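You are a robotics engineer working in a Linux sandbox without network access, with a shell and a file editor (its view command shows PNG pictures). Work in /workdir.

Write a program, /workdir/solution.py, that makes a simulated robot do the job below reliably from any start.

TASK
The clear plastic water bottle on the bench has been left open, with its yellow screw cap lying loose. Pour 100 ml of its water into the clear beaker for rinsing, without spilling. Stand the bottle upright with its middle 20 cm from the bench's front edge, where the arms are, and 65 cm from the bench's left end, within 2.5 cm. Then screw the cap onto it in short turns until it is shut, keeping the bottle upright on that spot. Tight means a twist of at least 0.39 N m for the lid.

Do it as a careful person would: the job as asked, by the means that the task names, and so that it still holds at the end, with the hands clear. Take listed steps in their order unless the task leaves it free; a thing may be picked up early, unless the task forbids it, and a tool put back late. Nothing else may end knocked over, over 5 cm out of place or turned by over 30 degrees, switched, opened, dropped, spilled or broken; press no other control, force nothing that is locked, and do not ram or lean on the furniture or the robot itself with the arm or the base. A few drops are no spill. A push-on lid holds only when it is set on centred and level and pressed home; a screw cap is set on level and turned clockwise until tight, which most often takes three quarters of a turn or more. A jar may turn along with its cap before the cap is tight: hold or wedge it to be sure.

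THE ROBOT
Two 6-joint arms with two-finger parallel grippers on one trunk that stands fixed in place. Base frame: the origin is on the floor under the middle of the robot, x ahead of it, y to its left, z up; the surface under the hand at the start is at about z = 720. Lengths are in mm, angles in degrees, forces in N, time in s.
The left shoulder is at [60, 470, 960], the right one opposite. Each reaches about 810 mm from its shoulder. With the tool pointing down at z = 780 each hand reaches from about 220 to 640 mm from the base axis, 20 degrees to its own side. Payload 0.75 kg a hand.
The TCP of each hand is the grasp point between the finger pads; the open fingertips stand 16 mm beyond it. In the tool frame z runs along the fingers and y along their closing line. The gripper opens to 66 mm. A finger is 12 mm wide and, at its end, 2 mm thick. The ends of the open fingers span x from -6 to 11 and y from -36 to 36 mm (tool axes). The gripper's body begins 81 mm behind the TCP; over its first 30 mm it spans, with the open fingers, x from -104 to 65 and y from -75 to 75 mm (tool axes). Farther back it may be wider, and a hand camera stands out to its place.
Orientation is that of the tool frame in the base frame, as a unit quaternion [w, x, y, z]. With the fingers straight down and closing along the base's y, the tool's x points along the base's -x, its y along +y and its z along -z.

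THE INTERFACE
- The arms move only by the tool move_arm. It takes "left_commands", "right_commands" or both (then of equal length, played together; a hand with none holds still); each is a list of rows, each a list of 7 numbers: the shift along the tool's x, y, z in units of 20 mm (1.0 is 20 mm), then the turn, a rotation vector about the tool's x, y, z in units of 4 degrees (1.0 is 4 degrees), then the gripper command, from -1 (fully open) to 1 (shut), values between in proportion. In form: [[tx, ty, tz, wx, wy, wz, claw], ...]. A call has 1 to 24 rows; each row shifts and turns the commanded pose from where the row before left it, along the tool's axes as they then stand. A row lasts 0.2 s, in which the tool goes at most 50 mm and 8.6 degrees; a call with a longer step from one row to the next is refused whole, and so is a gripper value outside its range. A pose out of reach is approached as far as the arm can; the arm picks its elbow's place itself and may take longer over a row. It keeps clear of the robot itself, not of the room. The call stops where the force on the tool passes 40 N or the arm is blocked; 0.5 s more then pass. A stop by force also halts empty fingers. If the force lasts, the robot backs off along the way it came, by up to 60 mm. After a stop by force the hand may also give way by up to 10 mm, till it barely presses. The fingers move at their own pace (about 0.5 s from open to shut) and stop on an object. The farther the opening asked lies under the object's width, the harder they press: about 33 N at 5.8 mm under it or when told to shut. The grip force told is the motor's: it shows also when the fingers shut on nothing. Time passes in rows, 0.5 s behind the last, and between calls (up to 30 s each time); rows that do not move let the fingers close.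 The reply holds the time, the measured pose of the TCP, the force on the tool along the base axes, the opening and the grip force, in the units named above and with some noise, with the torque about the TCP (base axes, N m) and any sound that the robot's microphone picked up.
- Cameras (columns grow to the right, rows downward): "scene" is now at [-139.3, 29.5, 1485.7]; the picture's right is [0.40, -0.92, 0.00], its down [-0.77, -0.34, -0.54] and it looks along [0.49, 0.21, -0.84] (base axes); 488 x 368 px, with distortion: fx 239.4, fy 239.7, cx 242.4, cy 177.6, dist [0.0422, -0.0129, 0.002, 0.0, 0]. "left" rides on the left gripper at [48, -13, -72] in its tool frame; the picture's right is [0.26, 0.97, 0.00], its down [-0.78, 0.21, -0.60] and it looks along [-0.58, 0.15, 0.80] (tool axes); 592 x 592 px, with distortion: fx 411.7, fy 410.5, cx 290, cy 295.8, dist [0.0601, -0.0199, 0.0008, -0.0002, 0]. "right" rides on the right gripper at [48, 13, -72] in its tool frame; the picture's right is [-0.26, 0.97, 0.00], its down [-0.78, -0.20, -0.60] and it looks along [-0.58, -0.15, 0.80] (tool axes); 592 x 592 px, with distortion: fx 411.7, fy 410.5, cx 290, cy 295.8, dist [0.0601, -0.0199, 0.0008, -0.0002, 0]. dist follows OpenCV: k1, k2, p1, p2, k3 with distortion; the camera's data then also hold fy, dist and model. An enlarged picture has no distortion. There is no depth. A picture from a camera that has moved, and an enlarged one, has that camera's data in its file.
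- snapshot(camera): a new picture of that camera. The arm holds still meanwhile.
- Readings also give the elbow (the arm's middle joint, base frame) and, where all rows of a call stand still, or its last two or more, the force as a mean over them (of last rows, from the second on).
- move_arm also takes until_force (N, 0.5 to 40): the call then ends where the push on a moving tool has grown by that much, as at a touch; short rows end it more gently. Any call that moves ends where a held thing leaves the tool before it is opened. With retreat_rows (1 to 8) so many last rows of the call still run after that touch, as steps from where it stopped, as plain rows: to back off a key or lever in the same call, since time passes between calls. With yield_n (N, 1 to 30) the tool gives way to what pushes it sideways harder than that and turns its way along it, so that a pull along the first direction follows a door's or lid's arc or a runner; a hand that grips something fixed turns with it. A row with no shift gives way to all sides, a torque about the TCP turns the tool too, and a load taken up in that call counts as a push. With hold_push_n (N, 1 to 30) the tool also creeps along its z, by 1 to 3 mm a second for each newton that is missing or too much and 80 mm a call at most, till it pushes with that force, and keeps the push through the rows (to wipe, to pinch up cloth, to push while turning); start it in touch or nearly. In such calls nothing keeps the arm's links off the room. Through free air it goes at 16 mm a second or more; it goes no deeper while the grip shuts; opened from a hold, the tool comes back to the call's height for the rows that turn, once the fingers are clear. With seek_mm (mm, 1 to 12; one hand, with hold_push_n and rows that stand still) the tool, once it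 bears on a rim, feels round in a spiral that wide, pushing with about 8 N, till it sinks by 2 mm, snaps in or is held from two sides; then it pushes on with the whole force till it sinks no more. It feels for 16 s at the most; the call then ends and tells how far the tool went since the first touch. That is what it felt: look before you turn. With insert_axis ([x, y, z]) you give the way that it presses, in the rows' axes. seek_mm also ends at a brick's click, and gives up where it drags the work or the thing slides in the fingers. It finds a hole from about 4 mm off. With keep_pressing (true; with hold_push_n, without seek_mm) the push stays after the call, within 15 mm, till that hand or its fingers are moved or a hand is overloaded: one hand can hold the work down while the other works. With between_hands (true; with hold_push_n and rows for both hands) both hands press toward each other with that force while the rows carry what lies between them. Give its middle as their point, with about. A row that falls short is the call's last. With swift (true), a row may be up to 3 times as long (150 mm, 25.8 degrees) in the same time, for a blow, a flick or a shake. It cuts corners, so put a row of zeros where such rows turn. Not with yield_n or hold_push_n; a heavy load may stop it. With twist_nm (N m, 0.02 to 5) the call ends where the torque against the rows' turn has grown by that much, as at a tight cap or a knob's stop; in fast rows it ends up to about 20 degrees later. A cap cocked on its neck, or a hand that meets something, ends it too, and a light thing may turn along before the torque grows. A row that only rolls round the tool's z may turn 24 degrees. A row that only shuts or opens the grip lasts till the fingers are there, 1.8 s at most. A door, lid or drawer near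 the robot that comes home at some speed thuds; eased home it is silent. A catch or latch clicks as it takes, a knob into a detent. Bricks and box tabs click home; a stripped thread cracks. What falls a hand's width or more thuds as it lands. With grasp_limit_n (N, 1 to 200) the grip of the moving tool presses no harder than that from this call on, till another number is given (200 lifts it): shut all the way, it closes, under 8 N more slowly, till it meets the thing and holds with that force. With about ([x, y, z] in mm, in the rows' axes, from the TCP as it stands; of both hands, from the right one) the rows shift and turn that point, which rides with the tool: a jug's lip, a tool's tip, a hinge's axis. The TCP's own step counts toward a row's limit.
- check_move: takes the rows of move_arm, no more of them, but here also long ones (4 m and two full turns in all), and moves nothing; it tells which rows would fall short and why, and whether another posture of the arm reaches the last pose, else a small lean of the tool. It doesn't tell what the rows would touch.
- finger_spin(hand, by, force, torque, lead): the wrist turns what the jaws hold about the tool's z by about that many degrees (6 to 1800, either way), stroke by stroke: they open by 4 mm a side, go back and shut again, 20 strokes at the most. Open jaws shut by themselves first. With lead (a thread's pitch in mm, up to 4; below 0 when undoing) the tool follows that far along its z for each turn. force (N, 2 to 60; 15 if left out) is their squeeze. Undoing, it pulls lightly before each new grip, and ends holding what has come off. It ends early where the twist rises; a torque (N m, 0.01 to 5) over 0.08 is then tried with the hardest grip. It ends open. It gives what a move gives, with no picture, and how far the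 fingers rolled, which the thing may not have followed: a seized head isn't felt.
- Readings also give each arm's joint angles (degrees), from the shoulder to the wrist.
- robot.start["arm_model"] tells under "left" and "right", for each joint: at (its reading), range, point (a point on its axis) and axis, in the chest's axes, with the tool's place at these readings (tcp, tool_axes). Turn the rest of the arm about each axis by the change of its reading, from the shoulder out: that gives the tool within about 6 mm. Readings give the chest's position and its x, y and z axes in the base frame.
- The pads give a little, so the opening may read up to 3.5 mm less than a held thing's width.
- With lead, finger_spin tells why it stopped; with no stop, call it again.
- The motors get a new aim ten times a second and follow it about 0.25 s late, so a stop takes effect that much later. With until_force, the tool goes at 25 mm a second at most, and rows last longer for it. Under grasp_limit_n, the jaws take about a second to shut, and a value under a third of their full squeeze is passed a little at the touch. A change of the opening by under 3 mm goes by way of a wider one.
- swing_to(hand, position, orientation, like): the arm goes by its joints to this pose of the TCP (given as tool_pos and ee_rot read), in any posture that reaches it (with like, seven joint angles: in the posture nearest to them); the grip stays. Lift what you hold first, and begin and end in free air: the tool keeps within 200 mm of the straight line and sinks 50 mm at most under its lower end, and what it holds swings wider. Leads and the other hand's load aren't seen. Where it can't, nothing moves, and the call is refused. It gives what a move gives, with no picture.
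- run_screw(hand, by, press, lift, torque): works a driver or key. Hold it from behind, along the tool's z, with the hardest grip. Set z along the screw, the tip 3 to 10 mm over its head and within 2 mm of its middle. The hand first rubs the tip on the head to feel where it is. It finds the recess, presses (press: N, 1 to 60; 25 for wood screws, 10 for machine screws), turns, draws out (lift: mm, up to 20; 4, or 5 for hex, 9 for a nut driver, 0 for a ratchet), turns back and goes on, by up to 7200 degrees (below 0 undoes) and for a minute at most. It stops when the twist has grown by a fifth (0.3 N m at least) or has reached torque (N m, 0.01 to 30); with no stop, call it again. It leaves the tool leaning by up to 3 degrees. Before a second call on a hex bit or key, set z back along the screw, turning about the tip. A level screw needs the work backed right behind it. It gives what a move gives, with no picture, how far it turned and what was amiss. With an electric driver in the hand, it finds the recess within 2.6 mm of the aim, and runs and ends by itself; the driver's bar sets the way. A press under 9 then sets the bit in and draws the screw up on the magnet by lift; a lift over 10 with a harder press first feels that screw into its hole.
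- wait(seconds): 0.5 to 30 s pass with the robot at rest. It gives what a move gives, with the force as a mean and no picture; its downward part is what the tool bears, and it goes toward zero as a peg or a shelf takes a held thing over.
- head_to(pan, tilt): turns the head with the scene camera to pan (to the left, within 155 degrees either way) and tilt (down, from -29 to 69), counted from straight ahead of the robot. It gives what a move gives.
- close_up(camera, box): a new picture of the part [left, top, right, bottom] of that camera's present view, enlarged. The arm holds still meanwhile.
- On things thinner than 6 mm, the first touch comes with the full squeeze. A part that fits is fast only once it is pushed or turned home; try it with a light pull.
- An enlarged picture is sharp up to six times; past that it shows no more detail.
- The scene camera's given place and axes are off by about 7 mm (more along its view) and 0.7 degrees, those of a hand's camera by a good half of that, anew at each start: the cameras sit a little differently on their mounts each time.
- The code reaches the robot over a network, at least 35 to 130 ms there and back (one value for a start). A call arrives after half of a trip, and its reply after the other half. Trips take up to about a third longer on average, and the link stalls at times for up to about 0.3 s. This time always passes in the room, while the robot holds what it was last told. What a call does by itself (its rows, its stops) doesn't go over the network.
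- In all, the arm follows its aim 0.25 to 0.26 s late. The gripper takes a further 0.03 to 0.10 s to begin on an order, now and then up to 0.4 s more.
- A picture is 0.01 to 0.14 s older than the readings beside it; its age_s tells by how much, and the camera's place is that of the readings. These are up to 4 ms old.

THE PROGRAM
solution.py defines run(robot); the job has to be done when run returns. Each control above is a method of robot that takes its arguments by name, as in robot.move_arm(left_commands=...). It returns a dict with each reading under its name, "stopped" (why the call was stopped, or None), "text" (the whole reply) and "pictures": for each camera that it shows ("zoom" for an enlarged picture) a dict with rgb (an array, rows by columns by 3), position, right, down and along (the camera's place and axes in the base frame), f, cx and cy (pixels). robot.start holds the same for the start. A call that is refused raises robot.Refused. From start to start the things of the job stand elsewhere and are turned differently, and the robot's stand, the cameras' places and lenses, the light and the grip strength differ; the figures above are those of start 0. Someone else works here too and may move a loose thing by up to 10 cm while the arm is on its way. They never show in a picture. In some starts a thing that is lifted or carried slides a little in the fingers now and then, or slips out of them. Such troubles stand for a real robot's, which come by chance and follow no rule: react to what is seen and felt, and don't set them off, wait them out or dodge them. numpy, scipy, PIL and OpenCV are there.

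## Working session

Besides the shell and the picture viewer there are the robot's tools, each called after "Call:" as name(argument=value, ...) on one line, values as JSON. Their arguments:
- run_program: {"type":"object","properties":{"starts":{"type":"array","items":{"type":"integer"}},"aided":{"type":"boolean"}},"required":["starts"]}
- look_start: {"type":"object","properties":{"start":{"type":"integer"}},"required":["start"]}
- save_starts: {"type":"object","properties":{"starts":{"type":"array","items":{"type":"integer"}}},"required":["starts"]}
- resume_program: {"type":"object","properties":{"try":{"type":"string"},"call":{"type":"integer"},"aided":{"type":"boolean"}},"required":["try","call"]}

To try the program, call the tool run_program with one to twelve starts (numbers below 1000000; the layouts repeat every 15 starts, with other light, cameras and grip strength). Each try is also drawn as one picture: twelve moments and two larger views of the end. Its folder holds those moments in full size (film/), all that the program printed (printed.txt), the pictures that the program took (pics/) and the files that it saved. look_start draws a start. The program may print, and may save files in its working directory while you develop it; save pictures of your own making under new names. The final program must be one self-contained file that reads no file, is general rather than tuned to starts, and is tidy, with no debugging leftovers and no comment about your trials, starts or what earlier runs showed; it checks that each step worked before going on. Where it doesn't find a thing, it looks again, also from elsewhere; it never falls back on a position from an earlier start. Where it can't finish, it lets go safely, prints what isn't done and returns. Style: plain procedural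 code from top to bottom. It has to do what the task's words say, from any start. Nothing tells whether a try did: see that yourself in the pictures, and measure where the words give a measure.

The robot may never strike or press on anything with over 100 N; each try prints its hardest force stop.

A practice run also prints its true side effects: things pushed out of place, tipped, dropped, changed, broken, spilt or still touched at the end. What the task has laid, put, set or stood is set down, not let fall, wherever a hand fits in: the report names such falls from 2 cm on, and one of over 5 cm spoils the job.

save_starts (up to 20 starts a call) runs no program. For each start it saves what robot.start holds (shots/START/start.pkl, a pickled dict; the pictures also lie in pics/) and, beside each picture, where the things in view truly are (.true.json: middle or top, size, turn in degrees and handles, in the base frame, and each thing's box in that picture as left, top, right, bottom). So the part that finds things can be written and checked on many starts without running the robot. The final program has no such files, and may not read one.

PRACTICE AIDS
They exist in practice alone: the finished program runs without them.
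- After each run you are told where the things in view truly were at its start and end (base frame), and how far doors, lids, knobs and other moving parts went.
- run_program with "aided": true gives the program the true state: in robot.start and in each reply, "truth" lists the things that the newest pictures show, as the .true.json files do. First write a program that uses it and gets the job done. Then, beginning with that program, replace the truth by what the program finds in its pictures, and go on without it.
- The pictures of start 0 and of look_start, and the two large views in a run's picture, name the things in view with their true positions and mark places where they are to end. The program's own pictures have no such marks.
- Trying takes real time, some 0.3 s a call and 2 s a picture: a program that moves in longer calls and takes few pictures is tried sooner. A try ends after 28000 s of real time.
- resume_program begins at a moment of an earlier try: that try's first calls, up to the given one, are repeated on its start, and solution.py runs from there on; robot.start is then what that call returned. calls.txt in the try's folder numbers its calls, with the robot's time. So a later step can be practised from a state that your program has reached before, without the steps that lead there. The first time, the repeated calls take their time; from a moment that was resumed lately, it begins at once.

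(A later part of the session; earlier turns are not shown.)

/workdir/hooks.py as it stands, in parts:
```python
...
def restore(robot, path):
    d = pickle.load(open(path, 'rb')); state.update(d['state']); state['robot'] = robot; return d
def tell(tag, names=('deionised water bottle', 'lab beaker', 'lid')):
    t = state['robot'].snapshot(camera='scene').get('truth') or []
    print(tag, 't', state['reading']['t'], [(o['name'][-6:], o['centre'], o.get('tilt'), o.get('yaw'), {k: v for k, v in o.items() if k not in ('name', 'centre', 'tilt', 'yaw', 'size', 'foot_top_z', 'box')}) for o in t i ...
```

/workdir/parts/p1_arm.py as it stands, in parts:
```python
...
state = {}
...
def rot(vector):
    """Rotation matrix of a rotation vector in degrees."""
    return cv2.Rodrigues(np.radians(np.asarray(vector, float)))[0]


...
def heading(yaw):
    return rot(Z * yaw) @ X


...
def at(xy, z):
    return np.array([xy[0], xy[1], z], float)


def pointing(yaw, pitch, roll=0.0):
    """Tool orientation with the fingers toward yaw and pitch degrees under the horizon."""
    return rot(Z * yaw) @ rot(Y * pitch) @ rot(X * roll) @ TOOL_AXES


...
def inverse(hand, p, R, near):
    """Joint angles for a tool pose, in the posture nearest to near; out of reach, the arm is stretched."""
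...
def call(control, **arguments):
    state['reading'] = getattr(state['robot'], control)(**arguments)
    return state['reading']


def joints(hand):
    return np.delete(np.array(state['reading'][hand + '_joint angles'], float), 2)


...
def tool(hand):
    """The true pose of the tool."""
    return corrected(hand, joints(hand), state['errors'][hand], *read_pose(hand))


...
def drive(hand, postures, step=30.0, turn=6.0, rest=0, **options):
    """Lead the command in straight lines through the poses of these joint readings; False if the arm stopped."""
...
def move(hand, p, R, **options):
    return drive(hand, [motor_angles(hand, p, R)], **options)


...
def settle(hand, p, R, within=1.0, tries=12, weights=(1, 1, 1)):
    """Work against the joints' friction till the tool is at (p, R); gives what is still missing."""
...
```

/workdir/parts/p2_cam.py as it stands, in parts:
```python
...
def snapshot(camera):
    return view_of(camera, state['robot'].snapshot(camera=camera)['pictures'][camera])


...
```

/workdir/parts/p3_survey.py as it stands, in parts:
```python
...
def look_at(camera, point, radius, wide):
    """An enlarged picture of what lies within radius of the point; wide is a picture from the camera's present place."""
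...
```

```bash
cd /workdir && cat parts/p2_cam.py parts/p3_survey.py
```

```text
# ---------------------------------------------------------------- cameras

def view_of(camera, picture):
    """A picture with its lens and the pose that the camera has by the calibration."""
    view = dict(camera=camera, rgb=np.ascontiguousarray(picture['rgb']), dist=np.array(picture.get('dist', np.zeros(5)), float),
                K=np.array([[picture['f'], 0, picture['cx']], [0, picture.get('fy', picture['f']), picture['cy']], [0, 0, 1]]),
                read=(np.array(picture['position'], float),
                      Rotation.from_matrix(np.array([picture[k] for k in ('right', 'down', 'along')]).T).as_matrix()),
                q=joints(camera) if camera in SIDE else None)
    view['p'], view['R'] = camera_pose(view, state['errors'].get(camera), state['mounts'][camera])
    return view


def camera_pose(view, errors, mount):
    p, R = view['read']
    p, R = p + R @ mount[3:], R @ rot(mount[:3])
    return (p, R) if view['q'] is None else corrected(view['camera'], view['q'], errors, p, R)


def snapshot(camera):
    return view_of(camera, state['robot'].snapshot(camera=camera)['pictures'][camera])


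def close_up(camera, box):
    return view_of(camera, state['robot'].close_up(camera=camera, box=[int(round(v)) for v in box])['pictures']['zoom'])


def project(view, points):
    """Pixels of points (any shape by 3) in the base frame."""
    local = (np.asarray(points, float) - view['p']) @ view['R']
    depth = np.maximum(local[..., 2], 1e-3)
    x, y = np.clip(local[..., 0] / depth, -1.6, 1.6), np.clip(local[..., 1] / depth, -1.6, 1.6)
    k1, k2, p1, p2 = view['dist'][:4]
    r2 = x * x + y * y
    radial = 1 + k1 * r2 + k2 * r2 * r2
    u, v = x * radial + 2 * p1 * x * y + p2 * (r2 + 2 * x * x), y * radial + p1 * (r2 + 2 * y * y) + 2 * p2 * x * y
    return np.stack([u, v], axis=-1) * np.diag(view['K'])[:2] + view['K'][:2, 2]


def sight_lines(view, pixels):
    """Directions of pixels in the camera's own axes."""
    flat = cv2.undistortPoints(np.array(pixels, float).reshape(-1, 1, 2), view['K'], view['dist'])[:, 0]
    return np.c_[flat, np.ones(len(flat))]


def on_level(view, pixels, z):
    """Points at the height z that show at these pixels."""
    rays = sight_lines(view, pixels) @ view['R'].T
    return view['p'] + rays * ((z - view['p'][2]) / rays[:, 2:])


# ---------------------------------------------------------------- calibration

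def landmarks(view):
    """SIFT features, leaving out the black parts of the robot."""
    grey = cv2.cvtColor(view['rgb'], cv2.COLOR_RGB2GRAY)
    black = cv2.morphologyEx((grey < 0.4 * np.percentile(grey, 80)).astype(np.uint8), cv2.MORPH_OPEN, np.ones((21, 21)))
    sift = cv2.SIFT_create(nfeatures=1200, contrastThreshold=0.012, enable_precise_upscale=True)
    points, traits = sift.detectAndCompute(grey, 1 - cv2.dilate(black, np.ones((9, 9))))
    return sight_lines(view, [k.pt for k in points]), np.sqrt(traits / traits.sum(axis=1, keepdims=True))


def matched_lines(views):
    """For all pairs of views, the sight lines that meet: first view, second view, first line, second line."""
    found = [landmarks(view) for view in views]
    pairs = []
    for i, (lines_i, traits_i) in enumerate(found):
        for j, (lines_j, traits_j) in enumerate(found[:i]):
            if np.linalg.norm(views[i]['p'] - views[j]['p']) < 20:
                continue
            likeness = traits_i @ traits_j.T
            second, first = np.sqrt(np.abs(1 - np.partition(likeness, -2, axis=1)[:, -2:])).T
            clear = first < 0.75 * second
            a, b = lines_i[clear], lines_j[likeness.argmax(axis=1)[clear]]
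            moved = np.linalg.norm(a - b, axis=1) > 0.01
            a, b = a[moved], b[moved]
            agree = cv2.findEssentialMat(a[:, :2], b[:, :2], np.eye(3), cv2.RANSAC, 0.999, 0.0025)[1] if len(a) >= 12 else None
            if agree is not None and agree.sum() >= 12:
                pairs += [(i, j, u, v) for u, v, ok in zip(a, b, agree.ravel()) if ok]
    return [np.array(column) for column in zip(*pairs)]


def fit_calibration(views):
    """Find the joints' zero errors and the cameras' mounts with which the sight lines meet; gives their uncertainty."""
    first, second, lines_a, lines_b = matched_lines(views)
    arm, mount = [1.0, 0.4, 0.4, 4, 2, 3, 0.3, 0.3, 0.1, 4, 4, 3], [0.3] * 3 + [4.0] * 3
    spread = np.array(arm + arm + mount + mount + [0.6] * 3 + [6.0] * 3)

    def unpack(x):
        x = x * spread
        return dict(zip(SIDE, x[:24].reshape(2, 12))), dict(zip((*SIDE, 'scene'), x[24:].reshape(3, 6)))

    def misses(x):
        errors, mounts = unpack(x)
        poses = [camera_pose(view, errors.get(view['camera']), mounts[view['camera']]) for view in views]
        p, R = np.array([pose[0] for pose in poses]), np.array([pose[1] for pose in poses])
        a, b = np.einsum('nij,nj->ni', R[first], lines_a), np.einsum('nij,nj->ni', R[second], lines_b)
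        across_a, across_b = np.cross(p[first] - p[second], a), np.cross(p[first] - p[second], b)
        return 600 * (across_a * b).sum(axis=1) / np.sqrt((across_a ** 2 + across_b ** 2).sum(axis=1))

    x = np.zeros(len(spread))
    for scale in (30, 10, 3, 1.5, 0.8, 0.6, 0.6, 0.6):
        weight = 0.5 * scale / (scale ** 2 + misses(x) ** 2)
        fit = least_squares(lambda x: np.r_[misses(x) * weight, x], x, max_nfev=3)
        x = fit.x
    state['errors'], state['mounts'] = unpack(x)
    for view in views:
        view['p'], view['R'] = camera_pose(view, state['errors'].get(view['camera']), state['mounts'][view['camera']])
    doubt = np.sqrt(np.diag(np.linalg.inv(fit.jac.T @ fit.jac))) * spread
    print('calib', len(first), np.median(np.abs(misses(x))), (np.abs(misses(x)) < 1).mean(), 'doubt', doubt.round(2).tolist())
    return doubt


PARKED = np.array([-6.0, -24, 112, 0, 82, 0])
SURVEY = np.array([[26, -4, 100, 0, 77, -14], [31, 22, 62, -7, 89, -51], [45, 14, 88, -35, 75, -31], [66, 39, 46, -33, 105, -1],
                   [63, 38, 45, -11, 89, 39], [46, 31, 61, 9, 67, 49], [46, 33, 49, -8, 97, 13], [28, 29, 66, 36, 72, 15],
                   [34, 2, 104, 20, 52, 27]], float)
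LOOK_BACK = np.array([39.0, 14, 81, 0, 85, -114])


def travel(hand, q, rest=0):
    """Go to the posture q with all joints turning evenly."""
    start = inverse(hand, *state['command'][hand], joints(hand))
    parts = int(np.abs(q - start).max() / 15) + 1
    return drive(hand, np.linspace(start, q, parts + 1)[1:], step=45, turn=8, rest=rest)


def survey():
    call('head_to', pan=0, tilt=48)
    for hand in SIDE:
        travel(hand, PARKED)
    views = [snapshot('scene')]
    state['wide'] = views[0]
    for centre, radius in (([450, 0, 760], 380), ([620, 200, 760], 230), ([620, -220, 760], 230), ([400, 660, 720], 250)):
        views.append(look_at('scene', centre, radius, views[0]))
    for hand in SIDE:
        for q in [*SURVEY, LOOK_BACK]:
            travel(hand, q, rest=2)
            views.append(snapshot(hand))
        travel(hand, PARKED)
    fit_calibration(views)
    return views


def look_at(camera, point, radius, wide):
    """An enlarged picture of what lies within radius of the point; wide is a picture from the camera's present place."""
    height, width = wide['rgb'].shape[:2]
    half = wide['K'][0, 0] * radius / ((np.asarray(point) - wide['p']) @ wide['R'][:, 2])
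    half = np.clip(half, width / 12, width / 2) * np.array([1, height / width])
    centre = np.clip(project(wide, point), half, [width, height] - half)
    return close_up(camera, [*(centre - half), *(centre + half)])


def begin(robot):
    state.update(robot=robot, reading=robot.start, grip={hand: OPEN for hand in SIDE},
                 errors={hand: np.zeros(12) for hand in SIDE}, mounts={camera: np.zeros(6) for camera in (*SIDE, 'scene')})
    state['command'] = {hand: read_pose(hand) for hand in SIDE}
```

```bash
cd /workdir && cat parts/p4_find.py parts/p5_plan.py exp.py hooks.py devlib.py mk.sh; ls runs; nproc
```

```text
# ---------------------------------------------------------------- finding things

def balanced(view):
    """The picture with its colour cast and exposure taken out: what is plain grey and well lit is about 1."""
    if 'balanced' not in view:
        rgb = view['rgb'].astype(np.float32)
        grey = rgb.mean(axis=2)
        plain = (np.ptp(rgb, axis=2) < 0.25 * grey) & (grey > 45) & (grey < 240)
        white = np.percentile(rgb[plain], 70, axis=0) if plain.mean() > 0.03 else np.full(3, 160.0)
        view['balanced'] = rgb / white.astype(np.float32)
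    return view['balanced']


def yellowness(view):
    red, green, blue = cv2.split(cv2.GaussianBlur(balanced(view), (0, 0), 0.6))
    return np.clip((np.minimum(red, 1.3 * green) - blue - 2 * np.maximum(green - red, 0)) / (red + 0.2), 0, 1)


def dark_lines(view, width):
    """How much darker than their surroundings the features are that are less than width pixels wide."""
    grey = cv2.GaussianBlur(balanced(view).mean(axis=2), (0, 0), 0.6)
    size = 2 * int(width / 2) + 3
    around = cv2.morphologyEx(grey, cv2.MORPH_CLOSE, cv2.getStructuringElement(cv2.MORPH_ELLIPSE, (size, size)))
    return 1 - grey / np.maximum(around, 0.25) - np.maximum(0.25 - around, 0) * 4


def sample(view, image, points, outside=0.0):
    """The image's values at a grid of points (rows by columns by 3)."""
    return cv2.remap(image, project(view, points).astype(np.float32), None, cv2.INTER_LINEAR, borderValue=(outside,) * 3)


def level_grid(centre, half, step, z):
    """Points of a level square; x grows along the rows and y along the columns."""
    ticks = np.arange(-round(half / step), round(half / step) + 1) * step
    return np.stack(np.broadcast_arrays(centre[0] + ticks[:, None], centre[1] + ticks[None, :], z), axis=-1)


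def circle_kernel(radius, step):
    ticks = np.arange(-int(radius / step) - 3, int(radius / step) + 4)
    kernel = np.exp(-0.5 * (np.hypot(ticks[:, None], ticks[None, :]) - radius / step) ** 2)
    return kernel / kernel.sum()


def pattern_scores(view, thing, centre, half, step, lift=0.0):
    """How well the circles of a thing fit the picture, for each place of a level square."""
    if thing == 'beaker':
        distance = np.linalg.norm(at(centre, BENCH_Z + 50) - view['p'])
        image = np.clip(dark_lines(view, 6 * view['K'][0, 0] / distance) / 0.3, 0, 1)
    else:
        image = np.clip((yellowness(view) - 0.08) / 0.25, 0, 1)
    border = round(45 / step)
    scores = 0
    for height, circles in PATTERNS[thing]:
        top = sample(view, image, level_grid(centre, (round(half / step) + border) * step, step, BENCH_Z + height + lift))
        for radius, weight in circles:
            scores = scores + weight * cv2.filter2D(top, -1, circle_kernel(radius, step))[border:-border, border:-border]
    return scores


def locate(views, thing, centre, half, step, lift=0.0):
    """The place (x, y) where a thing fits the pictures best, and the score there."""
    scores = sum(np.maximum(pattern_scores(view, thing, centre, half, step, lift), 0) for view in views)
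    best = np.unravel_index(np.argmax(scores), scores.shape)
    return level_grid(centre, half, step, 0)[best][:2], float(scores[best])


def edge_steps(view, origin, yaw, offsets, length):
    """How much of a line on the bench is a sharp step in brightness, for lines shifted from the origin toward yaw."""
    along = np.arange(-length / 2, length / 2, 2.0)
    points = at(origin, BENCH_Z) + offsets[:, None, None] * heading(yaw) + along[None, :, None] * heading(yaw + 90)
    grey = np.log(sample(view, balanced(view).mean(axis=2), points, outside=np.nan) + 0.1)
    grey = cv2.blur(grey, (5, 1))
    near = np.abs(np.roll(grey, 3, axis=0) - np.roll(grey, -3, axis=0))
    far = np.abs(np.roll(grey, 8, axis=0) - np.roll(grey, -8, axis=0))
    steps = np.nan_to_num(np.clip((2 * near - far) / 0.2, 0, 1)).mean(axis=1)
    steps[:8] = steps[-8:] = 0
    return steps


def bench_edge(views, origin, yaw, reach, length):
    """The first long edge that all views agree on, from the origin toward yaw: its outward normal and distance."""
    offsets, yaws = np.arange(0.0, reach), yaw + np.arange(-6, 6.1, 0.25)
    steps = np.array([np.min([cv2.dilate(edge_steps(view, origin, a, offsets, length), np.ones((3, 1)))[:, 0]
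                              for view in views], axis=0) for a in yaws])
    print('edge', np.sort(steps.max(axis=0))[::-1][:40:4].round(2), np.flatnonzero(steps.max(axis=0) > 0.15))
    found = np.flatnonzero(steps.max(axis=0) > 0.45)
    if len(found) == 0:
        return None
    window = cv2.GaussianBlur(steps, (0, 0), 1.5)[:, found[0]:found[0] + 10]
    turn, offset = np.unravel_index(np.argmax(window), window.shape)
    normal = heading(yaws[turn])[:2]
    return normal, normal @ origin + offsets[found[0] + offset]


# ---------------------------------------------------------------- choosing poses

HAND_POINTS = np.array([(x, y, z) for x in np.linspace(-104, 65, 7) for y in np.linspace(-75, 75, 7) for z in (-81, -111)]
                       + [(x, y, -50) for x in (30, 65) for y in (-30, 0, 30)]
                       + [(x, y, z) for x in (-45, 0, 45) for y in (-45, 0, 45) for z in (-160, -200, -235)]
                       + [(2, s * (38 - z / 4), z) for s in (-1, 1) for z in (16, -10, -35, -60)], float)
SIDE_GRIP = np.array([45.0, 30, 100, 0, -50, 0])
GRIP_HEIGHT = 110.0
CARRY_Z, POUR_Z = 945.0, 860.0


def clearance(p, R, obstacles):
    """The least gap between a hand at (p, R) and the robot's platform or upright cylinders (place, radius, height)."""
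    points = p + HAND_POINTS @ R.T
    gaps = [np.hypot(np.maximum(points[:, 0] - PLATFORM_FRONT, 0), np.maximum(points[:, 2] - PLATFORM_TOP, 0))]
    for place, radius, height in obstacles:
        aside = np.linalg.norm(points[:, :2] - place, axis=1) - radius
        gaps.append(np.hypot(np.maximum(aside, 0), np.maximum(points[:, 2] - BENCH_Z - height, 0)))
    return np.min(gaps)


def fitness(hand, poses, near, obstacles):
    """At least 0 where all poses are in reach and clear; 1 where there is ample room."""
    worst = 1.0
    for p, R in poses:
        q = motor_angles(hand, p, R, near)
        worst = min(worst, joint_margin(q) / 15, (abs(q[4]) - 15) / 15, (clearance(p, R, obstacles) - 8) / 30)
    return worst


def side_grip_poses(place, yaw, pitch):
    """Poses on the way to a bottle at this place: high before it, before it, round it, and lifting it."""
    R, grip = pointing(yaw, pitch), at(place, BENCH_Z + GRIP_HEIGHT)
    before = grip - 75 * heading(yaw)
    return [(at(before, CARRY_Z), R), (before, R), (grip, R), (at(grip, CARRY_Z), R)]


def choose_side_grip(place, obstacles, pitches):
    """Yaw and pitch with which the right hand best holds the bottle at this place."""
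    options = [(fitness('right', side_grip_poses(place, yaw, pitch), SIDE_GRIP, obstacles) - pitch / 40 - abs(yaw - 55) / 300, yaw, pitch)
               for yaw in range(-10, 121, 5) for pitch in pitches]
    score, yaw, pitch = max(options)
    print('side grip', score, yaw, pitch)
    if fitness('right', side_grip_poses(place, yaw, pitch), SIDE_GRIP, obstacles) < 0:
        raise Trouble('the right hand has no room to hold the bottle')
    return yaw, pitch


def pour_pose(beaker, yaw, pitch, tilt):
    """The right hand's pose with the bottle tilted to its left, toward the beaker."""
    z = np.interp(tilt, [0, 65], [CARRY_Z, POUR_Z])
    return at(beaker, z) - (BOTTLE_HEIGHT - GRIP_HEIGHT + 10) * heading(yaw + 90), rot(-tilt * heading(yaw)) @ pointing(yaw, pitch)


def choose_pour_yaw(beaker, pitch):
    score, yaw = max((fitness('right', [pour_pose(beaker, yaw, pitch, tilt) for tilt in (0, 65, 100)], SIDE_GRIP, []) - abs(yaw - 25) / 150, yaw)
                     for yaw in range(-10, 91, 5))
    print('pour yaw', score, yaw)
    return yaw


def run(robot):
    begin(robot)
    views = survey()
    keep('survey', views=views)
    bottle, s1 = locate(views[1:2], 'bottle', (470, 0), 330, 1.5)
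    beaker, s2 = locate(views[1:2], 'beaker', (470, 0), 330, 1.5)
    print(bottle, s1, beaker, s2)
    obstacles = [(beaker, BEAKER_RADIUS + 5, BEAKER_HEIGHT)]
    yaw, pitch = choose_side_grip(bottle, obstacles, (0, 10, 20, 30))
    high, before, grip, lifted = side_grip_poses(bottle, yaw, pitch)
    swing('right', motor_angles('right', high[0] + 40 * Z, high[1], SIDE_GRIP))
    move('right', *before); settle('right', *before, within=3)
    v = snapshot('right'); bottle, s1 = locate([v], 'bottle', bottle, 30, 0.3); print(bottle, s1)
    R = grip[1]; p = at(bottle, grip[0][2])
    move('right', p - 30 * heading(yaw), R); settle('right', p - 30 * heading(yaw), R, within=0.8, weights=(1, 1, .3))
    v = snapshot('right'); print(locate([v], 'bottle', bottle, 30, 0.3))
    for i in range(3):
        nudge('right', 11 * heading(yaw), step=5); print(R.T @ (tool('right')[0] - p), state['reading']['right_force'])
    tell('around')
    v = snapshot('right'); print(locate([v], 'bottle', bottle, 30, 0.3))
    print('grip', set_grip('right', SHUT), state['reading']['right_gripper_force'])
    tell('gripped')
    v = snapshot('right'); print(locate([v], 'bottle', bottle, 30, 0.3))
    move('right', *lifted, step=15); tell('lifted'); print(tool('right')[0], opening('right'))
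    yaw = choose_pour_yaw(beaker, pitch)
    move('right', *pour_pose(beaker, yaw, pitch, 0), step=15, turn=4); tell('carried')
    R = pointing(yaw - 90, 55); p = at(beaker, 830) + 120 * heading(yaw + 90)
    q = motor_angles('left', p + 130 * Z, R, np.array([40, 0, 110, 0, 50, 0.])); print(q)
    travel('left', q); move('left', p, R, rest=2); print(joints('left'))
    wide = snapshot('left')
    drive('right', [motor_angles('right', *pour_pose(beaker, yaw, pitch, t)) for t in range(5, 66, 5)], turn=2.6)
    settle('right', *pour_pose(beaker, yaw, pitch, 65), within=2)
    keep('tilted', beaker=beaker, yaw=yaw, pitch=pitch)
    for t in (65, 70, 74, 77, 80, 82, 84, 86):
        p, R = state['command']['right']
        drive('right', [inverse('right', p, rot(-(t - state.get('tilt', 65)) * heading(yaw)) @ R, joints('right'))], turn=1); state['tilt'] = t
        look_at('left', at(beaker, 790), 90, wide)
        call('wait', seconds=4)
        print(t, np.degrees(np.arccos(-tool('right')[1][2, 0])), tool('right')[0]); tell('tilt')
        look_at('left', at(beaker, 760), 55, wide); look_at('scene', at(beaker, 790), 110, state['wide'])
    print(state['reading']['text'])
import pickle, time
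np.set_printoptions(precision=2, suppress=True, linewidth=170)
def keep(name, **more):
    pickle.dump(dict(state={k: v for k, v in state.items() if k != 'robot'}, **more), open(name + '.pkl', 'wb'))
    print('KEPT', name, 'call', state['robot']._n)
def restore(robot, path):
    d = pickle.load(open(path, 'rb')); state.update(d['state']); state['robot'] = robot; return d
def tell(tag, names=('deionised water bottle', 'lab beaker', 'lid')):
    t = state['robot'].snapshot(camera='scene').get('truth') or []
    print(tag, 't', state['reading']['t'], [(o['name'][-6:], o['centre'], o.get('tilt'), o.get('yaw'), {k: v for k, v in o.items() if k not in ('name', 'centre', 'tilt', 'yaw', 'size', 'foot_top_z', 'box')}) for o in t if o['name'] in names])
import pickle,time,sys,glob,os,json
exec(''.join(open(f).read() for f in sorted(glob.glob('/workdir/parts/p*.py'))))
np.set_printoptions(precision=2,suppress=True,linewidth=190)
BENCH={0:(0,0),1:(100,50),2:(50,-50),3:(100,50),4:(50,0),5:(0,0),6:(50,50),7:(0,0),8:(100,0),9:(0,0),10:(100,0),11:(100,0),12:(50,0),13:(100,0),14:(0,0)}
def truth(n):
    d={}
    for c in ['scene','left','right']:
        for o in json.load(open(f'/workdir/shots/{n%15}/pics/000_{c}.true.json'))['things']: d[o['name']]=np.array(o.get('centre',o.get('top')))
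    return d['deionised water bottle'],d['lab beaker'],d['lid']
def show(ims,cols,path='/tmp/a.png'):
    ims=[np.dstack([i]*3) if i.ndim==2 else i for i in ims]; ims=[np.clip(i,0,255).astype(np.uint8) for i in ims]
    H=max(i.shape[0] for i in ims); W=max(i.shape[1] for i in ims)
    ims=[cv2.copyMakeBorder(i,0,H-i.shape[0],0,W-i.shape[1],0) for i in ims]
    while len(ims)%cols: ims.append(ims[0]*0)
    cv2.imwrite(path,np.vstack([np.hstack(ims[r:r+cols]) for r in range(0,len(ims),cols)])[:,:,::-1])
def rect(view,c,z,half,step):
    g=np.arange(-half,half+step/2,step); P=np.stack(np.broadcast_arrays(c[0]-g[:,None],c[1]-g[None],z),-1)
    return cv2.remap(view['rgb'],project(view,P).astype(np.float32),None,cv2.INTER_CUBIC)
cat parts/p*.py hooks.py ${1:-exp.py} > solution.py; python3 -m py_compile solution.py; date
002_start0
003_start0
004_start0
005_start0
005_start1
005_start4
006_start0
2
```

```bash
cd /workdir && ls runs/006_start0 runs/006_start0/pics | tr '\n' ' '; tail -n 45 runs/006_start0/calls.txt | cut -c1-200; cat runs/006_start0/printed.txt | cut -c1-260 | tail -n 32; cat mont.py
```

```text
runs/006_start0: calls.txt film film.png pics printed.txt solution.py survey.pkl tilted.pkl  runs/006_start0/pics: 000_left.json 000_left.png 000_right.json 000_right.png 000_scene.json 000_scene.png 005_scene.json 005_scene.png 006_zoom.json 006_zoom.png 007_zoom.json 007_zoom.png 008_zoom.json 008_zoom.png 009_zoom.json 009_zoom.png 011_left.json 011_left.png 014_left.json 014_left.png 016_left.json 016_left.png 018_left.json 018_left.png 021_left.json 021_left.png 023_left.json 023_left.png 025_left.json 025_left.png 028_left.json 028_left.png 030_left.json 030_left.png 034_left.json 034_left.png 038_right.json 038_right.png 040_right.json 040_right.png 043_right.json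 043_right.png 045_right.json 045_right.png 048_right.json 048_right.png 050_right.json 050_right.png 052_right.json 052_right.png 055_right.json 055_right.png 057_right.json 057_right.png 061_right.json 061_right.png 071_right.json 071_right.png 079_right.json 079_right.png 084_scene.json 084_scene.png 085_right.json 085_right.png 087_scene.json 087_scene.png 088_right.json 088_right.png 090_scene.json 090_scene.png 092_scene.json 092_scene.png 095_left.json 095_left.png 106_zoom.json 106_zoom.png 108_scene.json 108_scene.png 109_zoom.json 109_zoom.png 110_zoom.json 110_zoom.png 112_zoom.json 112_zoom.png 114_scene.json 114_scene.png 115_zoom.json 115_zoom.png 116_zoom.json 116_zoom.png 118_zoom.json 118_zoom.png 120_scene.json 120_scene.png 121_zoom.json 121_zoom.png 122_zoom.json 122_zoom.png 124_zoom.json 124_zoom.png 126_scene.json 126_scene.png 127_zoom.json 127_zoom.png 128_zoom.json 128_zoom.png 130_zoom.json 130_zoom.png 132_scene.json 132_scene.png 133_zoom.json 133_zoom.png 134_zoom.json 134_zoom.png 136_zoom.json 136_zoom.png 138_scene.json 138_scene.png 139_zoom.json 139_zoom.png 140_zoom.json 140_zoom.png 142_zoom.json 142_zoom.png 144_scene.json 144_scene.png 145_zoom.json 145_zoom.png 146_zoom.json 146_zoom.png 148_zoom.json 148_zoom.png 150_scene.json 150_scene.png 151_zoom.json 151_zoom.png 152_zoom.json 152_zoom.png 92 153.4 s snapshot
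93 153.5 s close_up
94 153.6 s close_up
95 155.5 s move_arm
96 155.6 s close_up
97 160.3 s wait
98 160.4 s snapshot
99 160.6 s close_up
100 160.7 s close_up
101 162.2 s move_arm
102 162.3 s close_up
103 167.0 s wait
104 167.1 s snapshot
105 167.3 s close_up
106 167.4 s close_up
107 168.9 s move_arm
108 169.0 s close_up
109 173.7 s wait
110 173.8 s snapshot
111 174.0 s close_up
112 174.3 s close_up
113 175.5 s move_arm
114 175.7 s close_up
115 180.3 s wait
116 180.5 s snapshot
117 180.6 s close_up
118 180.8 s close_up
119 182.0 s move_arm
120 182.2 s close_up
121 186.8 s wait
122 187.0 s snapshot
123 187.1 s close_up
124 187.3 s close_up
125 188.5 s move_arm
126 188.7 s close_up
127 193.3 s wait
128 193.4 s snapshot
129 193.6 s close_up
130 193.8 s close_up
131 194.8 s move_arm
132 194.9 s close_up
133 199.6 s wait
134 199.7 s snapshot
135 199.9 s close_up
136 200.0 s close_up
77 75.7477314956954 [495.89 -58.89 875.06]
tilt t 173.7 [('bottle', [502.0, -68.0, 871.0], 74, -151.0, {}), ('beaker', [441.0, 45.0, 767.0], 0, -8.0, {}), ('lid', [290.0, 100.0, 726.0], 0, -90.0, {})]
80 78.64736465469234 [496.22 -59.48 877.55]
tilt t 180.3 [('bottle', [502.0, -69.0, 875.0], 77, -151.0, {}), ('beaker', [441.0, 45.0, 767.0], 0, -8.0, {}), ('lid', [290.0, 100.0, 726.0], 0, -90.0, {})]
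82 80.67682666985357 [496.24 -58.6  878.32]
tilt t 186.8 [('bottle', [502.0, -68.0, 876.0], 79, -151.0, {}), ('beaker', [441.0, 45.0, 767.0], 0, -8.0, {}), ('lid', [290.0, 100.0, 726.0], 0, -90.0, {})]
84 82.3832559357294 [496.16 -58.89 880.02]
tilt t 193.3 [('bottle', [502.0, -69.0, 878.0], 81, -152.0, {}), ('beaker', [441.0, 45.0, 767.0], 0, -8.0, {}), ('lid', [290.0, 100.0, 726.0], 0, -90.0, {})]
86 84.53472434127912 [496.18 -59.01 881.01]
tilt t 199.6 [('bottle', [502.0, -69.0, 880.0], 83, -153.0, {}), ('beaker', [441.0, 45.0, 767.0], 0, -8.0, {}), ('lid', [290.0, 100.0, 726.0], 0, -90.0, {})]
t: 199.6
left_tool_pos: [388.3, 147.9, 830.2]
left_ee_rot: [0.247, 0.538, 0.79, -0.161]
left_force: [-1.1, 0.3, 1.6]
left_mean force: [-1.39, 0.86, 1.37]
left_wrist_torque: [-0.02, -0.03, 0.06]
left_gripper_width: 65.9
left_gripper_force: 0.0
left_joint angles: [37.4, 20.4, 0.0, 118.2, 57.4, 19.5, -82.5]
left_elbow: [188.9, 373.0, 1219.9]
right_tool_pos: [493.9, -59.8, 883.4]
right_ee_rot: [0.601, -0.524, 0.463, -0.387]
right_force: [-1.1, -3.4, 2.0]
right_mean force: [-1.73, -3.42, 1.91]
right_wrist_torque: [0.09, 0.16, 0.02]
right_gripper_width: 58.5
right_gripper_force: 32.3
right_joint angles: [55.8, 46.2, 0.0, 98.7, 45.3, -65.0, -105.5]
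right_elbow: [203.7, -257.4, 1122.1]
chest position: [0.1, 0.1, 960.1]
chest axes: [[1.0, 0.0, 0.0], [0.0, 1.0, 0.0], [0.0, 0.0, 1.0]]
head pan, tilt: [0.0, 48.0]
import sys,cv2,numpy as np
# usage: mont.py out cols cell files...
out,cols,cell=sys.argv[1],int(sys.argv[2]),int(sys.argv[3])
ims=[]
for f in sys.argv[4:]:
    im=cv2.imread(f); h,w=im.shape[:2]; s=cell/max(h,w)
    im=cv2.resize(im,(int(w*s),int(h*s)),interpolation=cv2.INTER_AREA if s<1 else cv2.INTER_CUBIC)
    cv2.putText(im,'/'.join(f.split('/')[-3:]).replace('/pics','')[:-4],(3,14),0,0.45,(0,0,255),1)
    ims.append(im)
H=max(i.shape[0] for i in ims); W=max(i.shape[1] for i in ims)
ims=[cv2.copyMakeBorder(i,0,H-i.shape[0],0,W-i.shape[1],0) for i in ims]
while len(ims)%cols: ims.append(ims[0]*0)
cv2.imwrite(out,np.vstack([np.hstack(ims[r:r+cols]) for r in range(0,len(ims),cols)]))
```

View /workdir/start0/pics/000_scene.png

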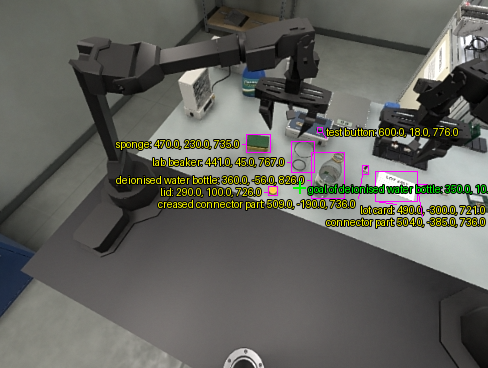

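```bash
cd /workdir && python3 mont.py /tmp/a.png 3 500 runs/006_start0/pics/{095_left,148_zoom,151_zoom,152_zoom,150_scene,088_right}.png
```

```text
(no output)
```

View /tmp/a.png

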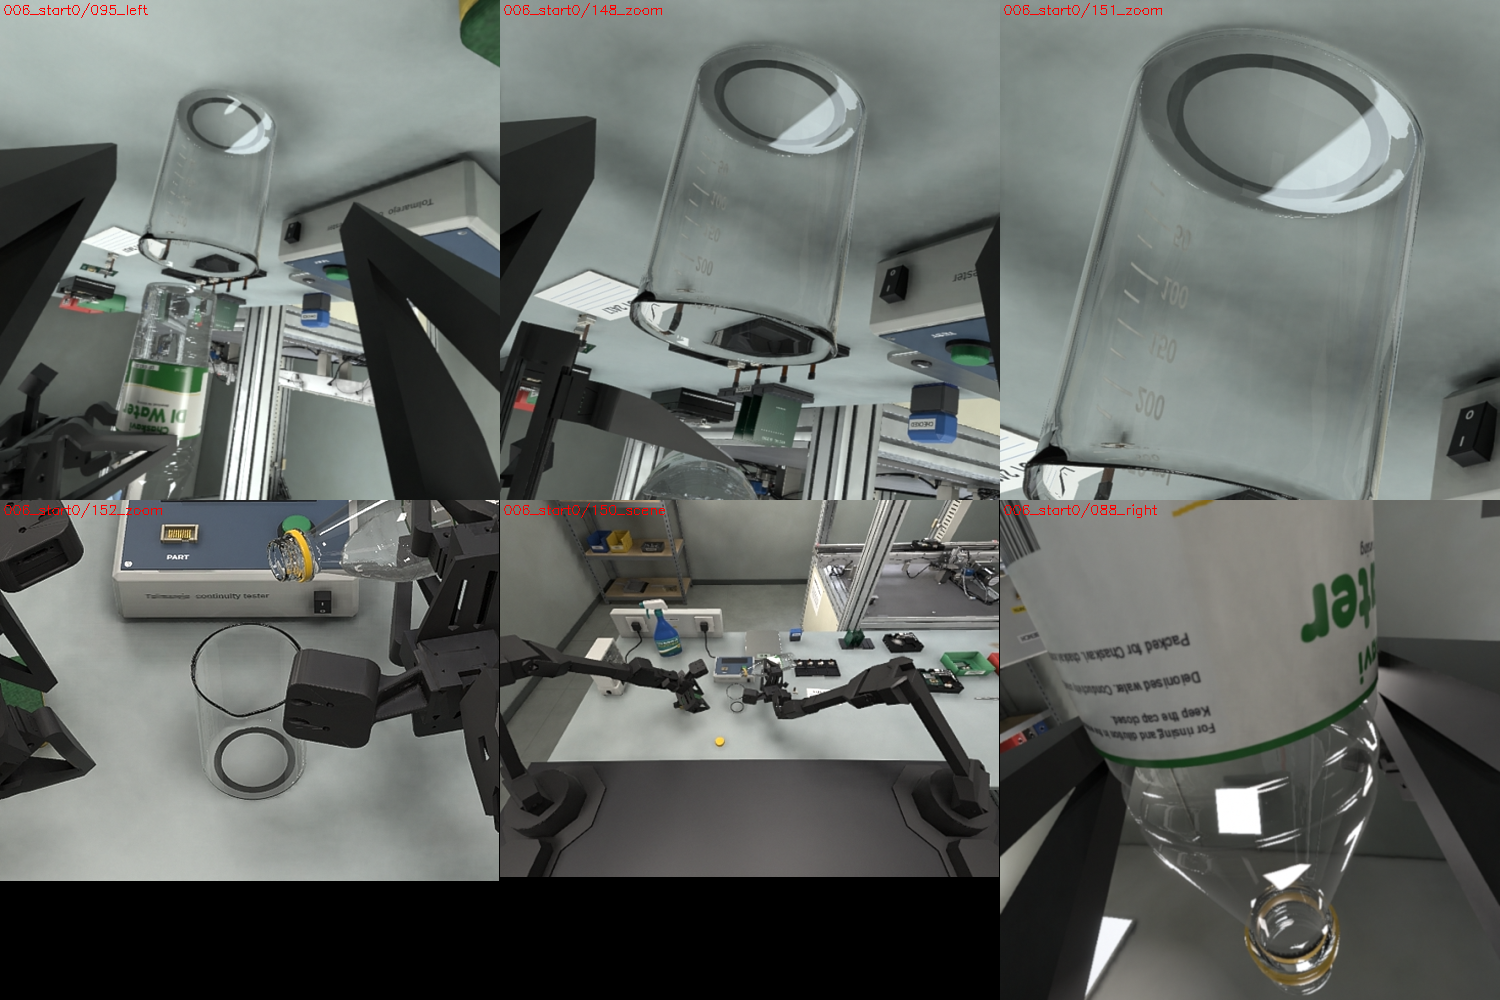

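```bash
cd /workdir && cat > exp.py <<'EOF'


def run(robot):
    d = restore(robot, '/workdir/runs/006_start0/tilted.pkl')
    beaker, yaw, pitch = d['beaker'], d['yaw'], d['pitch']
    wide = snapshot('left')
    def pose(t):
        R = rot(-t * heading(yaw)) @ pointing(yaw, pitch)
        axis = rot(-t * heading(yaw)) @ Z
        return at(beaker, 850) - 8 * heading(yaw + 90) - 91 * axis, R
    move('right', *pose(80), turn=2); settle('right', *pose(80), within=2)
    for t in (84, 86, 87, 88, 89, 90, 91, 92, 93, 94):
        move_by = rot(-(t - state.get('tilt', 80)) * heading(yaw)); state['tilt'] = t
        p, R = state['command']['right']
        drive('right', [inverse('right', p + pose(t)[0] - tool('right')[0], move_by @ R, joints('right'))], turn=1)
        look_at('left', at(beaker, 790), 90, wide)
        call('wait', seconds=4)
        print(t, np.degrees(np.arccos(-tool('right')[1][2, 0])), tool('right')[0], pose(t)[0], state['reading']['right_mean force'], state['reading']['right_wrist_torque']); tell('tilt')
        look_at('left', at(beaker, 760), 55, wide); look_at('scene', at(beaker, 790), 110, state['wide'])
        if 'sound' in state['reading']['text']: print(state['reading']['text'])
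EOF
./mk.sh
```

```text
bash: ./mk.sh: Permission denied
```

Call:
resume_program(try="006_start0", call=89, aided=true)

```text
start 0: the program ran to its end; ended at 338 s after 136 calls; force stops 2, the hardest at 64 N; side effects: water bottle is still touched; picture: runs/007_start0/film.png
truly, at the start (base frame, mm): deionised water bottle middle [360.0, -56.0, 826.0], turned -82.0 degrees; lab beaker middle [441.0, 45.0, 767.0], turned -8.0 degrees; bench top top [510.0, -320.0, 720.0], turned -90.0 degrees; lid middle [290.0, 100.0, 726.0], turned -90.0 degrees; creased connector part middle [509.0, -190.0, 736.0], turned -105.0 degrees; lot card middle [490.0, -300.0, 721.0], turned -95.0 degrees; tester switch middle [557.0, 0.0, 746.0], turned to -12.0 degrees (shut -12.0, open 12.0); sponge middle [470.0, 230.0, 735.0]; test button middle [600.0, 18.0, 776.0], slid to -0.0 (shut 0.0, open 3.0); connector part middle [504.0, -385.0, 736.0], turned -98.0 degrees; tester socket contacts middle [598.0, 100.0, 773.0], slid to -0.0 (shut 0.0, open 2.0)
truly, at the end (base frame, mm): deionised water bottle middle [541.0, -139.0, 828.0], turned -135.0 degrees; lab beaker middle [441.0, 45.0, 767.0], turned -8.0 degrees; bench top top [510.0, -320.0, 720.0], turned -90.0 degrees; sponge middle [470.0, 230.0, 735.0]; lid middle [290.0, 100.0, 726.0], turned -90.0 degrees; tester socket contacts middle [598.0, 100.0, 773.0], slid to -0.0 (shut 0.0, open 2.0); creased connector part middle [509.0, -190.0, 736.0], turned -105.0 degrees; test button middle [600.0, 18.0, 776.0], slid to -0.0 (shut 0.0, open 3.0); tester switch middle [557.0, 0.0, 746.0], turned to -12.0 degrees (shut -12.0, open 12.0); continuity tester middle [620.0, 60.0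, 748.0], turned -90.0 degrees; parts scale tare button middle [714.0, -125.0, 739.0], slid to -0.0 (shut 0.0, open 2.0); connector part middle [673.0, -230.0, 739.0], turned -87.0 degrees; lot card middle [490.0, -300.0, 721.0], turned -95.0 degrees; connector part middle [673.0, -277.0, 739.0], turned -93.0 degrees; part tray middle [650.0, -300.0, 724.0], turned -90.0 degrees; connector part middle [504.0, -385.0, 736.0], turned -98.0 degrees
truly, parts that move: tester switch turns from -12 (shut) to 12 (open) degrees: -12 at the start, -12 to -12 on the way, -12 at the end; test button slides from 0 (shut) to 3 (open) mm: -0 at the start, -0 to -0 on the way, -0 at the end; tester socket contacts slides from 0 (shut) to 2 (open) mm: -0 at the start, -0 to -0 on the way, -0 at the end; ioniser fan turns from 0 (shut) to 360 (open) degrees: -0 at the start, -0 to -0 on the way, -0 at the end; flux remover spray trigger turns from 0 (shut) to 20 (open) degrees: -0 at the start, -0 to -0 on the way, -0 at the end; parts scale tare button slides from 0 (shut) to 2 (open) mm: -0 at the start, -0 to -0 on the way, -0 at the end; ioniser switch turns from -12 (shut) to 12 (open) degrees: -12 at the start, -12 to -12 on the way, -12 at the end
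ilted call 89
65 8.151443814265654 [ 531.48 -129.12  929.35]
tilt t 291.7 [('bottle', [540.0, -142.0, 828.0], 5, -134.0, {}), ('beaker', [441.0, 45.0, 767.0], 0, -8.0, {}), ('lid', [290.0, 100.0, 726.0], 0, -90.0, {})]
70 5.370818795745366 [ 532.42 -128.18  940.75]
tilt t 298.6 [('bottle', [540.0, -140.0, 828.0], 5, -134.0, {}), ('beaker', [441.0, 45.0, 767.0], 0, -8.0, {}), ('lid', [290.0, 100.0, 726.0], 0, -90.0, {})]
74 3.643864872860538 [ 532.29 -128.64  945.44]
tilt t 305.3 [('bottle', [541.0, -139.0, 828.0], 5, -134.0, {}), ('beaker', [441.0, 45.0, 767.0], 0, -8.0, {}), ('lid', [290.0, 100.0, 726.0], 0, -90.0, {})]
77 3.539102022416383 [ 532.45 -128.44  944.89]
tilt t 311.9 [('bottle', [541.0, -139.0, 828.0], 5, -134.0, {}), ('beaker', [441.0, 45.0, 767.0], 0, -8.0, {}), ('lid', [290.0, 100.0, 726.0], 0, -90.0, {})]
80 4.81568841799186 [ 532.33 -127.5   945.12]
tilt t 318.4 [('bottle', [541.0, -139.0, 828.0], 5, -134.0, {}), ('beaker', [441.0, 45.0, 767.0], 0, -8.0, {}), ('lid', [290.0, 100.0, 726.0], 0, -90.0, {})]
82 6.394539742311487 [ 531.6  -128.34  944.53]
tilt t 324.7 [('bottle', [541.0, -139.0, 828.0], 5, -134.0, {}), ('beaker', [441.0, 45.0, 767.0], 0, -8.0, {}), ('lid', [290.0, 100.0, 726.0], 0, -90.0, {})]
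84 7.754257655428936 [ 531.54 -128.3   945.6 ]
tilt t 331.0 [('bottle', [541.0, -139.0, 828.0], 5, -134.0, {}), ('beaker', [441.0, 45.0, 767.0], 0, -8.0, {}), ('lid', [290.0, 100.0, 726.0], 0, -90.0, {})]
86 9.21154477774687 [ 531.81 -128.17  945.05]
tilt t 337.5 [('bottle', [541.0, -139.0, 828.0], 5, -135.0, {}), ('beaker', [441.0, 45.0, 767.0], 0, -8.0, {}), ('lid', [290.0, 100.0, 726.0], 0, -90.0, {})]
t: 337.5
left_tool_pos: [384.5, 148.4, 825.2]
left_ee_rot: [0.24, 0.541, 0.79, -0.159]
left_force: [-0.2, -0.4, 0.1]
left_mean force: [-0.55, 0.41, 1.12]
left_wrist_torque: [0.02, 0.01, 0.02]
left_gripper_width: 65.9
left_gripper_force: 0.0
left_joint angles: [37.8, 20.8, 0.0, 118.4, 56.5, 19.4, -81.8]
left_elbow: [187.3, 368.4, 1220.5]
right_tool_pos: [531.0, -128.0, 942.1]
right_ee_rot: [0.631, -0.27, 0.606, 0.403]
right_force: [-7.5, -3.2, 6.7]
right_mean force: [-9.27, -3.12, 6.55]
right_wrist_torque: [-0.22, 0.19, -0.2]
right_gripper_width: 0.0
right_gripper_force: 25.8
right_joint angles: [26.0, 37.2, 0.0, 107.4, 146.5, 66.6, -152.8]
right_elbow: [265.3, -368.7, 1163.2]
chest position: [0.1, 0.1, 960.1]
chest axes: [[1.0, 0.0, 0.0], [0.0, 1.0, 0.0], [0.0, 0.0, 1.0]]
head pan, tilt: [0.0, 48.0]
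stops so far: 2, the hardest at 64 N
```

```bash
cd /workdir && chmod +x mk.sh && ./mk.sh && tail -n 8 solution.py | cut -c1-120
```

```text
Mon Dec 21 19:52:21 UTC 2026
        move_by = rot(-(t - state.get('tilt', 80)) * heading(yaw)); state['tilt'] = t
        p, R = state['command']['right']
        drive('right', [inverse('right', p + pose(t)[0] - tool('right')[0], move_by @ R, joints('right'))], turn=1)
        look_at('left', at(beaker, 790), 90, wide)
        call('wait', seconds=4)
        print(t, np.degrees(np.arccos(-tool('right')[1][2, 0])), tool('right')[0], pose(t)[0], state['reading']['right_m
        look_at('left', at(beaker, 760), 55, wide); look_at('scene', at(beaker, 790), 110, state['wide'])
        if 'sound' in state['reading']['text']: print(state['reading']['text'])
```

Call:
resume_program(try="006_start0", call=89, aided=true)

```text
start 0: the program ran to its end; ended at 224 s after 74 calls; force stops 0; side effects: water bottle tipped; water bottle is still touched; picture: runs/008_start0/film.png
truly, at the start (base frame, mm): deionised water bottle middle [360.0, -56.0, 826.0], turned -82.0 degrees; lab beaker middle [441.0, 45.0, 767.0], turned -8.0 degrees; bench top top [510.0, -320.0, 720.0], turned -90.0 degrees; lid middle [290.0, 100.0, 726.0], turned -90.0 degrees; creased connector part middle [509.0, -190.0, 736.0], turned -105.0 degrees; lot card middle [490.0, -300.0, 721.0], turned -95.0 degrees; tester switch middle [557.0, 0.0, 746.0], turned to -12.0 degrees (shut -12.0, open 12.0); sponge middle [470.0, 230.0, 735.0]; test button middle [600.0, 18.0, 776.0], slid to -0.0 (shut 0.0, open 3.0); connector part middle [504.0, -385.0, 736.0], turned -98.0 degrees; tester socket contacts middle [598.0,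 100.0, 773.0], slid to -0.0 (shut 0.0, open 2.0)
truly, at the end (base frame, mm): deionised water bottle middle [493.0, -58.0, 860.0], turned -156.0 degrees; lab beaker middle [441.0, 45.0, 767.0], turned -8.0 degrees; bench top top [510.0, -320.0, 720.0], turned -90.0 degrees; tester switch middle [557.0, 0.0, 746.0], turned to -12.0 degrees (shut -12.0, open 12.0); sponge middle [470.0, 230.0, 735.0]; lid middle [290.0, 100.0, 726.0], turned -90.0 degrees; test button middle [600.0, 18.0, 776.0], slid to -0.0 (shut 0.0, open 3.0); creased connector part middle [509.0, -190.0, 736.0], turned -105.0 degrees; tester socket contacts middle [598.0, 100.0, 773.0], slid to -0.0 (shut 0.0, open 2.0); continuity tester middle [620.0, 60.0, 748.0], turned -90.0 degrees; parts scale tare button middle [714.0, -125.0, 739.0], slid to -0.0 (shut 0.0, open 2.0); lot card middle [490.0, -300.0, 721.0], turned -95.0 degrees; connector part middle [673.0, -230.0, 739.0], turned -87.0 degrees; connector part middle [673.0, -277.0, 739.0], turned -93.0 degrees; part tray middle [650.0, -300.0, 724.0], turned -90.0 degrees; parts scale middle [800.0, -70.0, 729.0], turned -90.0 degrees
truly, parts that move: tester switch turns from -12 (shut) to 12 (open) degrees: -12 at the start, -12 to -12 on the way, -12 at the end; test button slides from 0 (shut) to 3 (open) mm: -0 at the start, -0 to -0 on the way, -0 at the end; tester socket contacts slides from 0 (shut) to 2 (open) mm: -0 at the start, -0 to -0 on the way, -0 at the end; parts scale tare button slides from 0 (shut) to 2 (open) mm: -0 at the start, -0 to -0 on the way, -0 at the end
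, 831.0], 83, -153.0, {}), ('beaker', [441.0, 45.0, 767.0], 0, -8.0, {}), ('lid', [290.0, 100.0, 726.0], 0, -90.0, {})]
86 87.38690564737303 [486.04 -49.16 834.45] [486.25 -47.52 843.65] [5.41, 9.93, -14.95] [0.17, -0.13, -0.08]
tilt t 173.5 [('bottle', [493.0, -60.0, 833.0], 85, -154.0, {}), ('beaker', [441.0, 45.0, 767.0], 0, -8.0, {}), ('lid', [290.0, 100.0, 726.0], 0, -90.0, {})]
87 88.32570820303494 [486.56 -47.73 843.9 ] [486.29 -47.61 845.24] [4.7, 9.37, -14.04] [0.19, -0.09, -0.14]
tilt t 179.7 [('bottle', [493.0, -58.0, 843.0], 86, -154.0, {}), ('beaker', [441.0, 45.0, 767.0], 0, -8.0, {}), ('lid', [290.0, 100.0, 726.0], 0, -90.0, {})]
88 89.2125575939919 [486.57 -47.99 846.92] [486.32 -47.67 846.82] [5.92, 8.95, -14.13] [0.1, -0.05, 0.05]
tilt t 186.0 [('bottle', [493.0, -58.0, 846.0], 87, -154.0, {}), ('beaker', [441.0, 45.0, 767.0], 0, -8.0, {}), ('lid', [290.0, 100.0, 726.0], 0, -90.0, {})]
89 90.24955132300899 [486.67 -47.7  848.61] [486.33 -47.71 848.41] [2.97, 3.73, -11.25] [0.03, 0.03, 0.03]
tilt t 192.1 [('bottle', [493.0, -58.0, 849.0], 88, -155.0, {}), ('beaker', [441.0, 45.0, 767.0], 0, -8.0, {}), ('lid', [290.0, 100.0, 726.0], 0, -90.0, {})]
90 91.18918843000642 [486.28 -47.78 850.41] [486.34 -47.72 850.  ] [6.06, 7.94, -12.63] [0.04, 0.17, 0.14]
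tilt t 198.4 [('bottle', [493.0, -58.0, 850.0], 89, -155.0, {}), ('beaker', [441.0, 45.0, 767.0], 0, -8.0, {}), ('lid', [290.0, 100.0, 726.0], 0, -90.0, {})]
91 92.0485395716367 [486.59 -47.29 852.55] [486.33 -47.71 851.59] [3.17, 4.26, -9.49] [0.02, 0.38, 0.13]
tilt t 204.6 [('bottle', [493.0, -58.0, 853.0], 90, -155.0, {}), ('beaker', [441.0, 45.0, 767.0], 0, -8.0, {}), ('lid', [290.0, 100.0, 726.0], 0, -90.0, {})]
92 93.2622843171759 [486.52 -47.42 854.95] [486.32 -47.67 853.18] [3.97, 4.79, -9.26] [-0.01, 0.31, 0.1]
tilt t 210.8 [('bottle', [493.0, -58.0, 856.0], 91, -156.0, {}), ('beaker', [441.0, 45.0, 767.0], 0, -8.0, {}), ('lid', [290.0, 100.0, 726.0], 0, -90.0, {})]
93 94.13710537760252 [486.11 -47.08 856.14] [486.29 -47.61 854.76] [2.48, 4.4, -8.67] [0.02, 0.11, 0.0]
tilt t 217.0 [('bottle', [493.0, -58.0, 857.0], 92, -156.0, {}), ('beaker', [441.0, 45.0, 767.0], 0, -8.0, {}), ('lid', [290.0, 100.0, 726.0], 0, -90.0, {})]
94 94.99694718977304 [486.34 -47.13 858.4 ] [486.25 -47.52 856.35] [2.73, 5.48, -7.87] [0.01, 0.12, -0.01]
tilt t 223.4 [('bottle', [493.0, -58.0, 860.0], 93, -156.0, {}), ('beaker', [441.0, 45.0, 767.0], 0, -8.0, {}), ('lid', [290.0, 100.0, 726.0], 0, -90.0, {})]
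```

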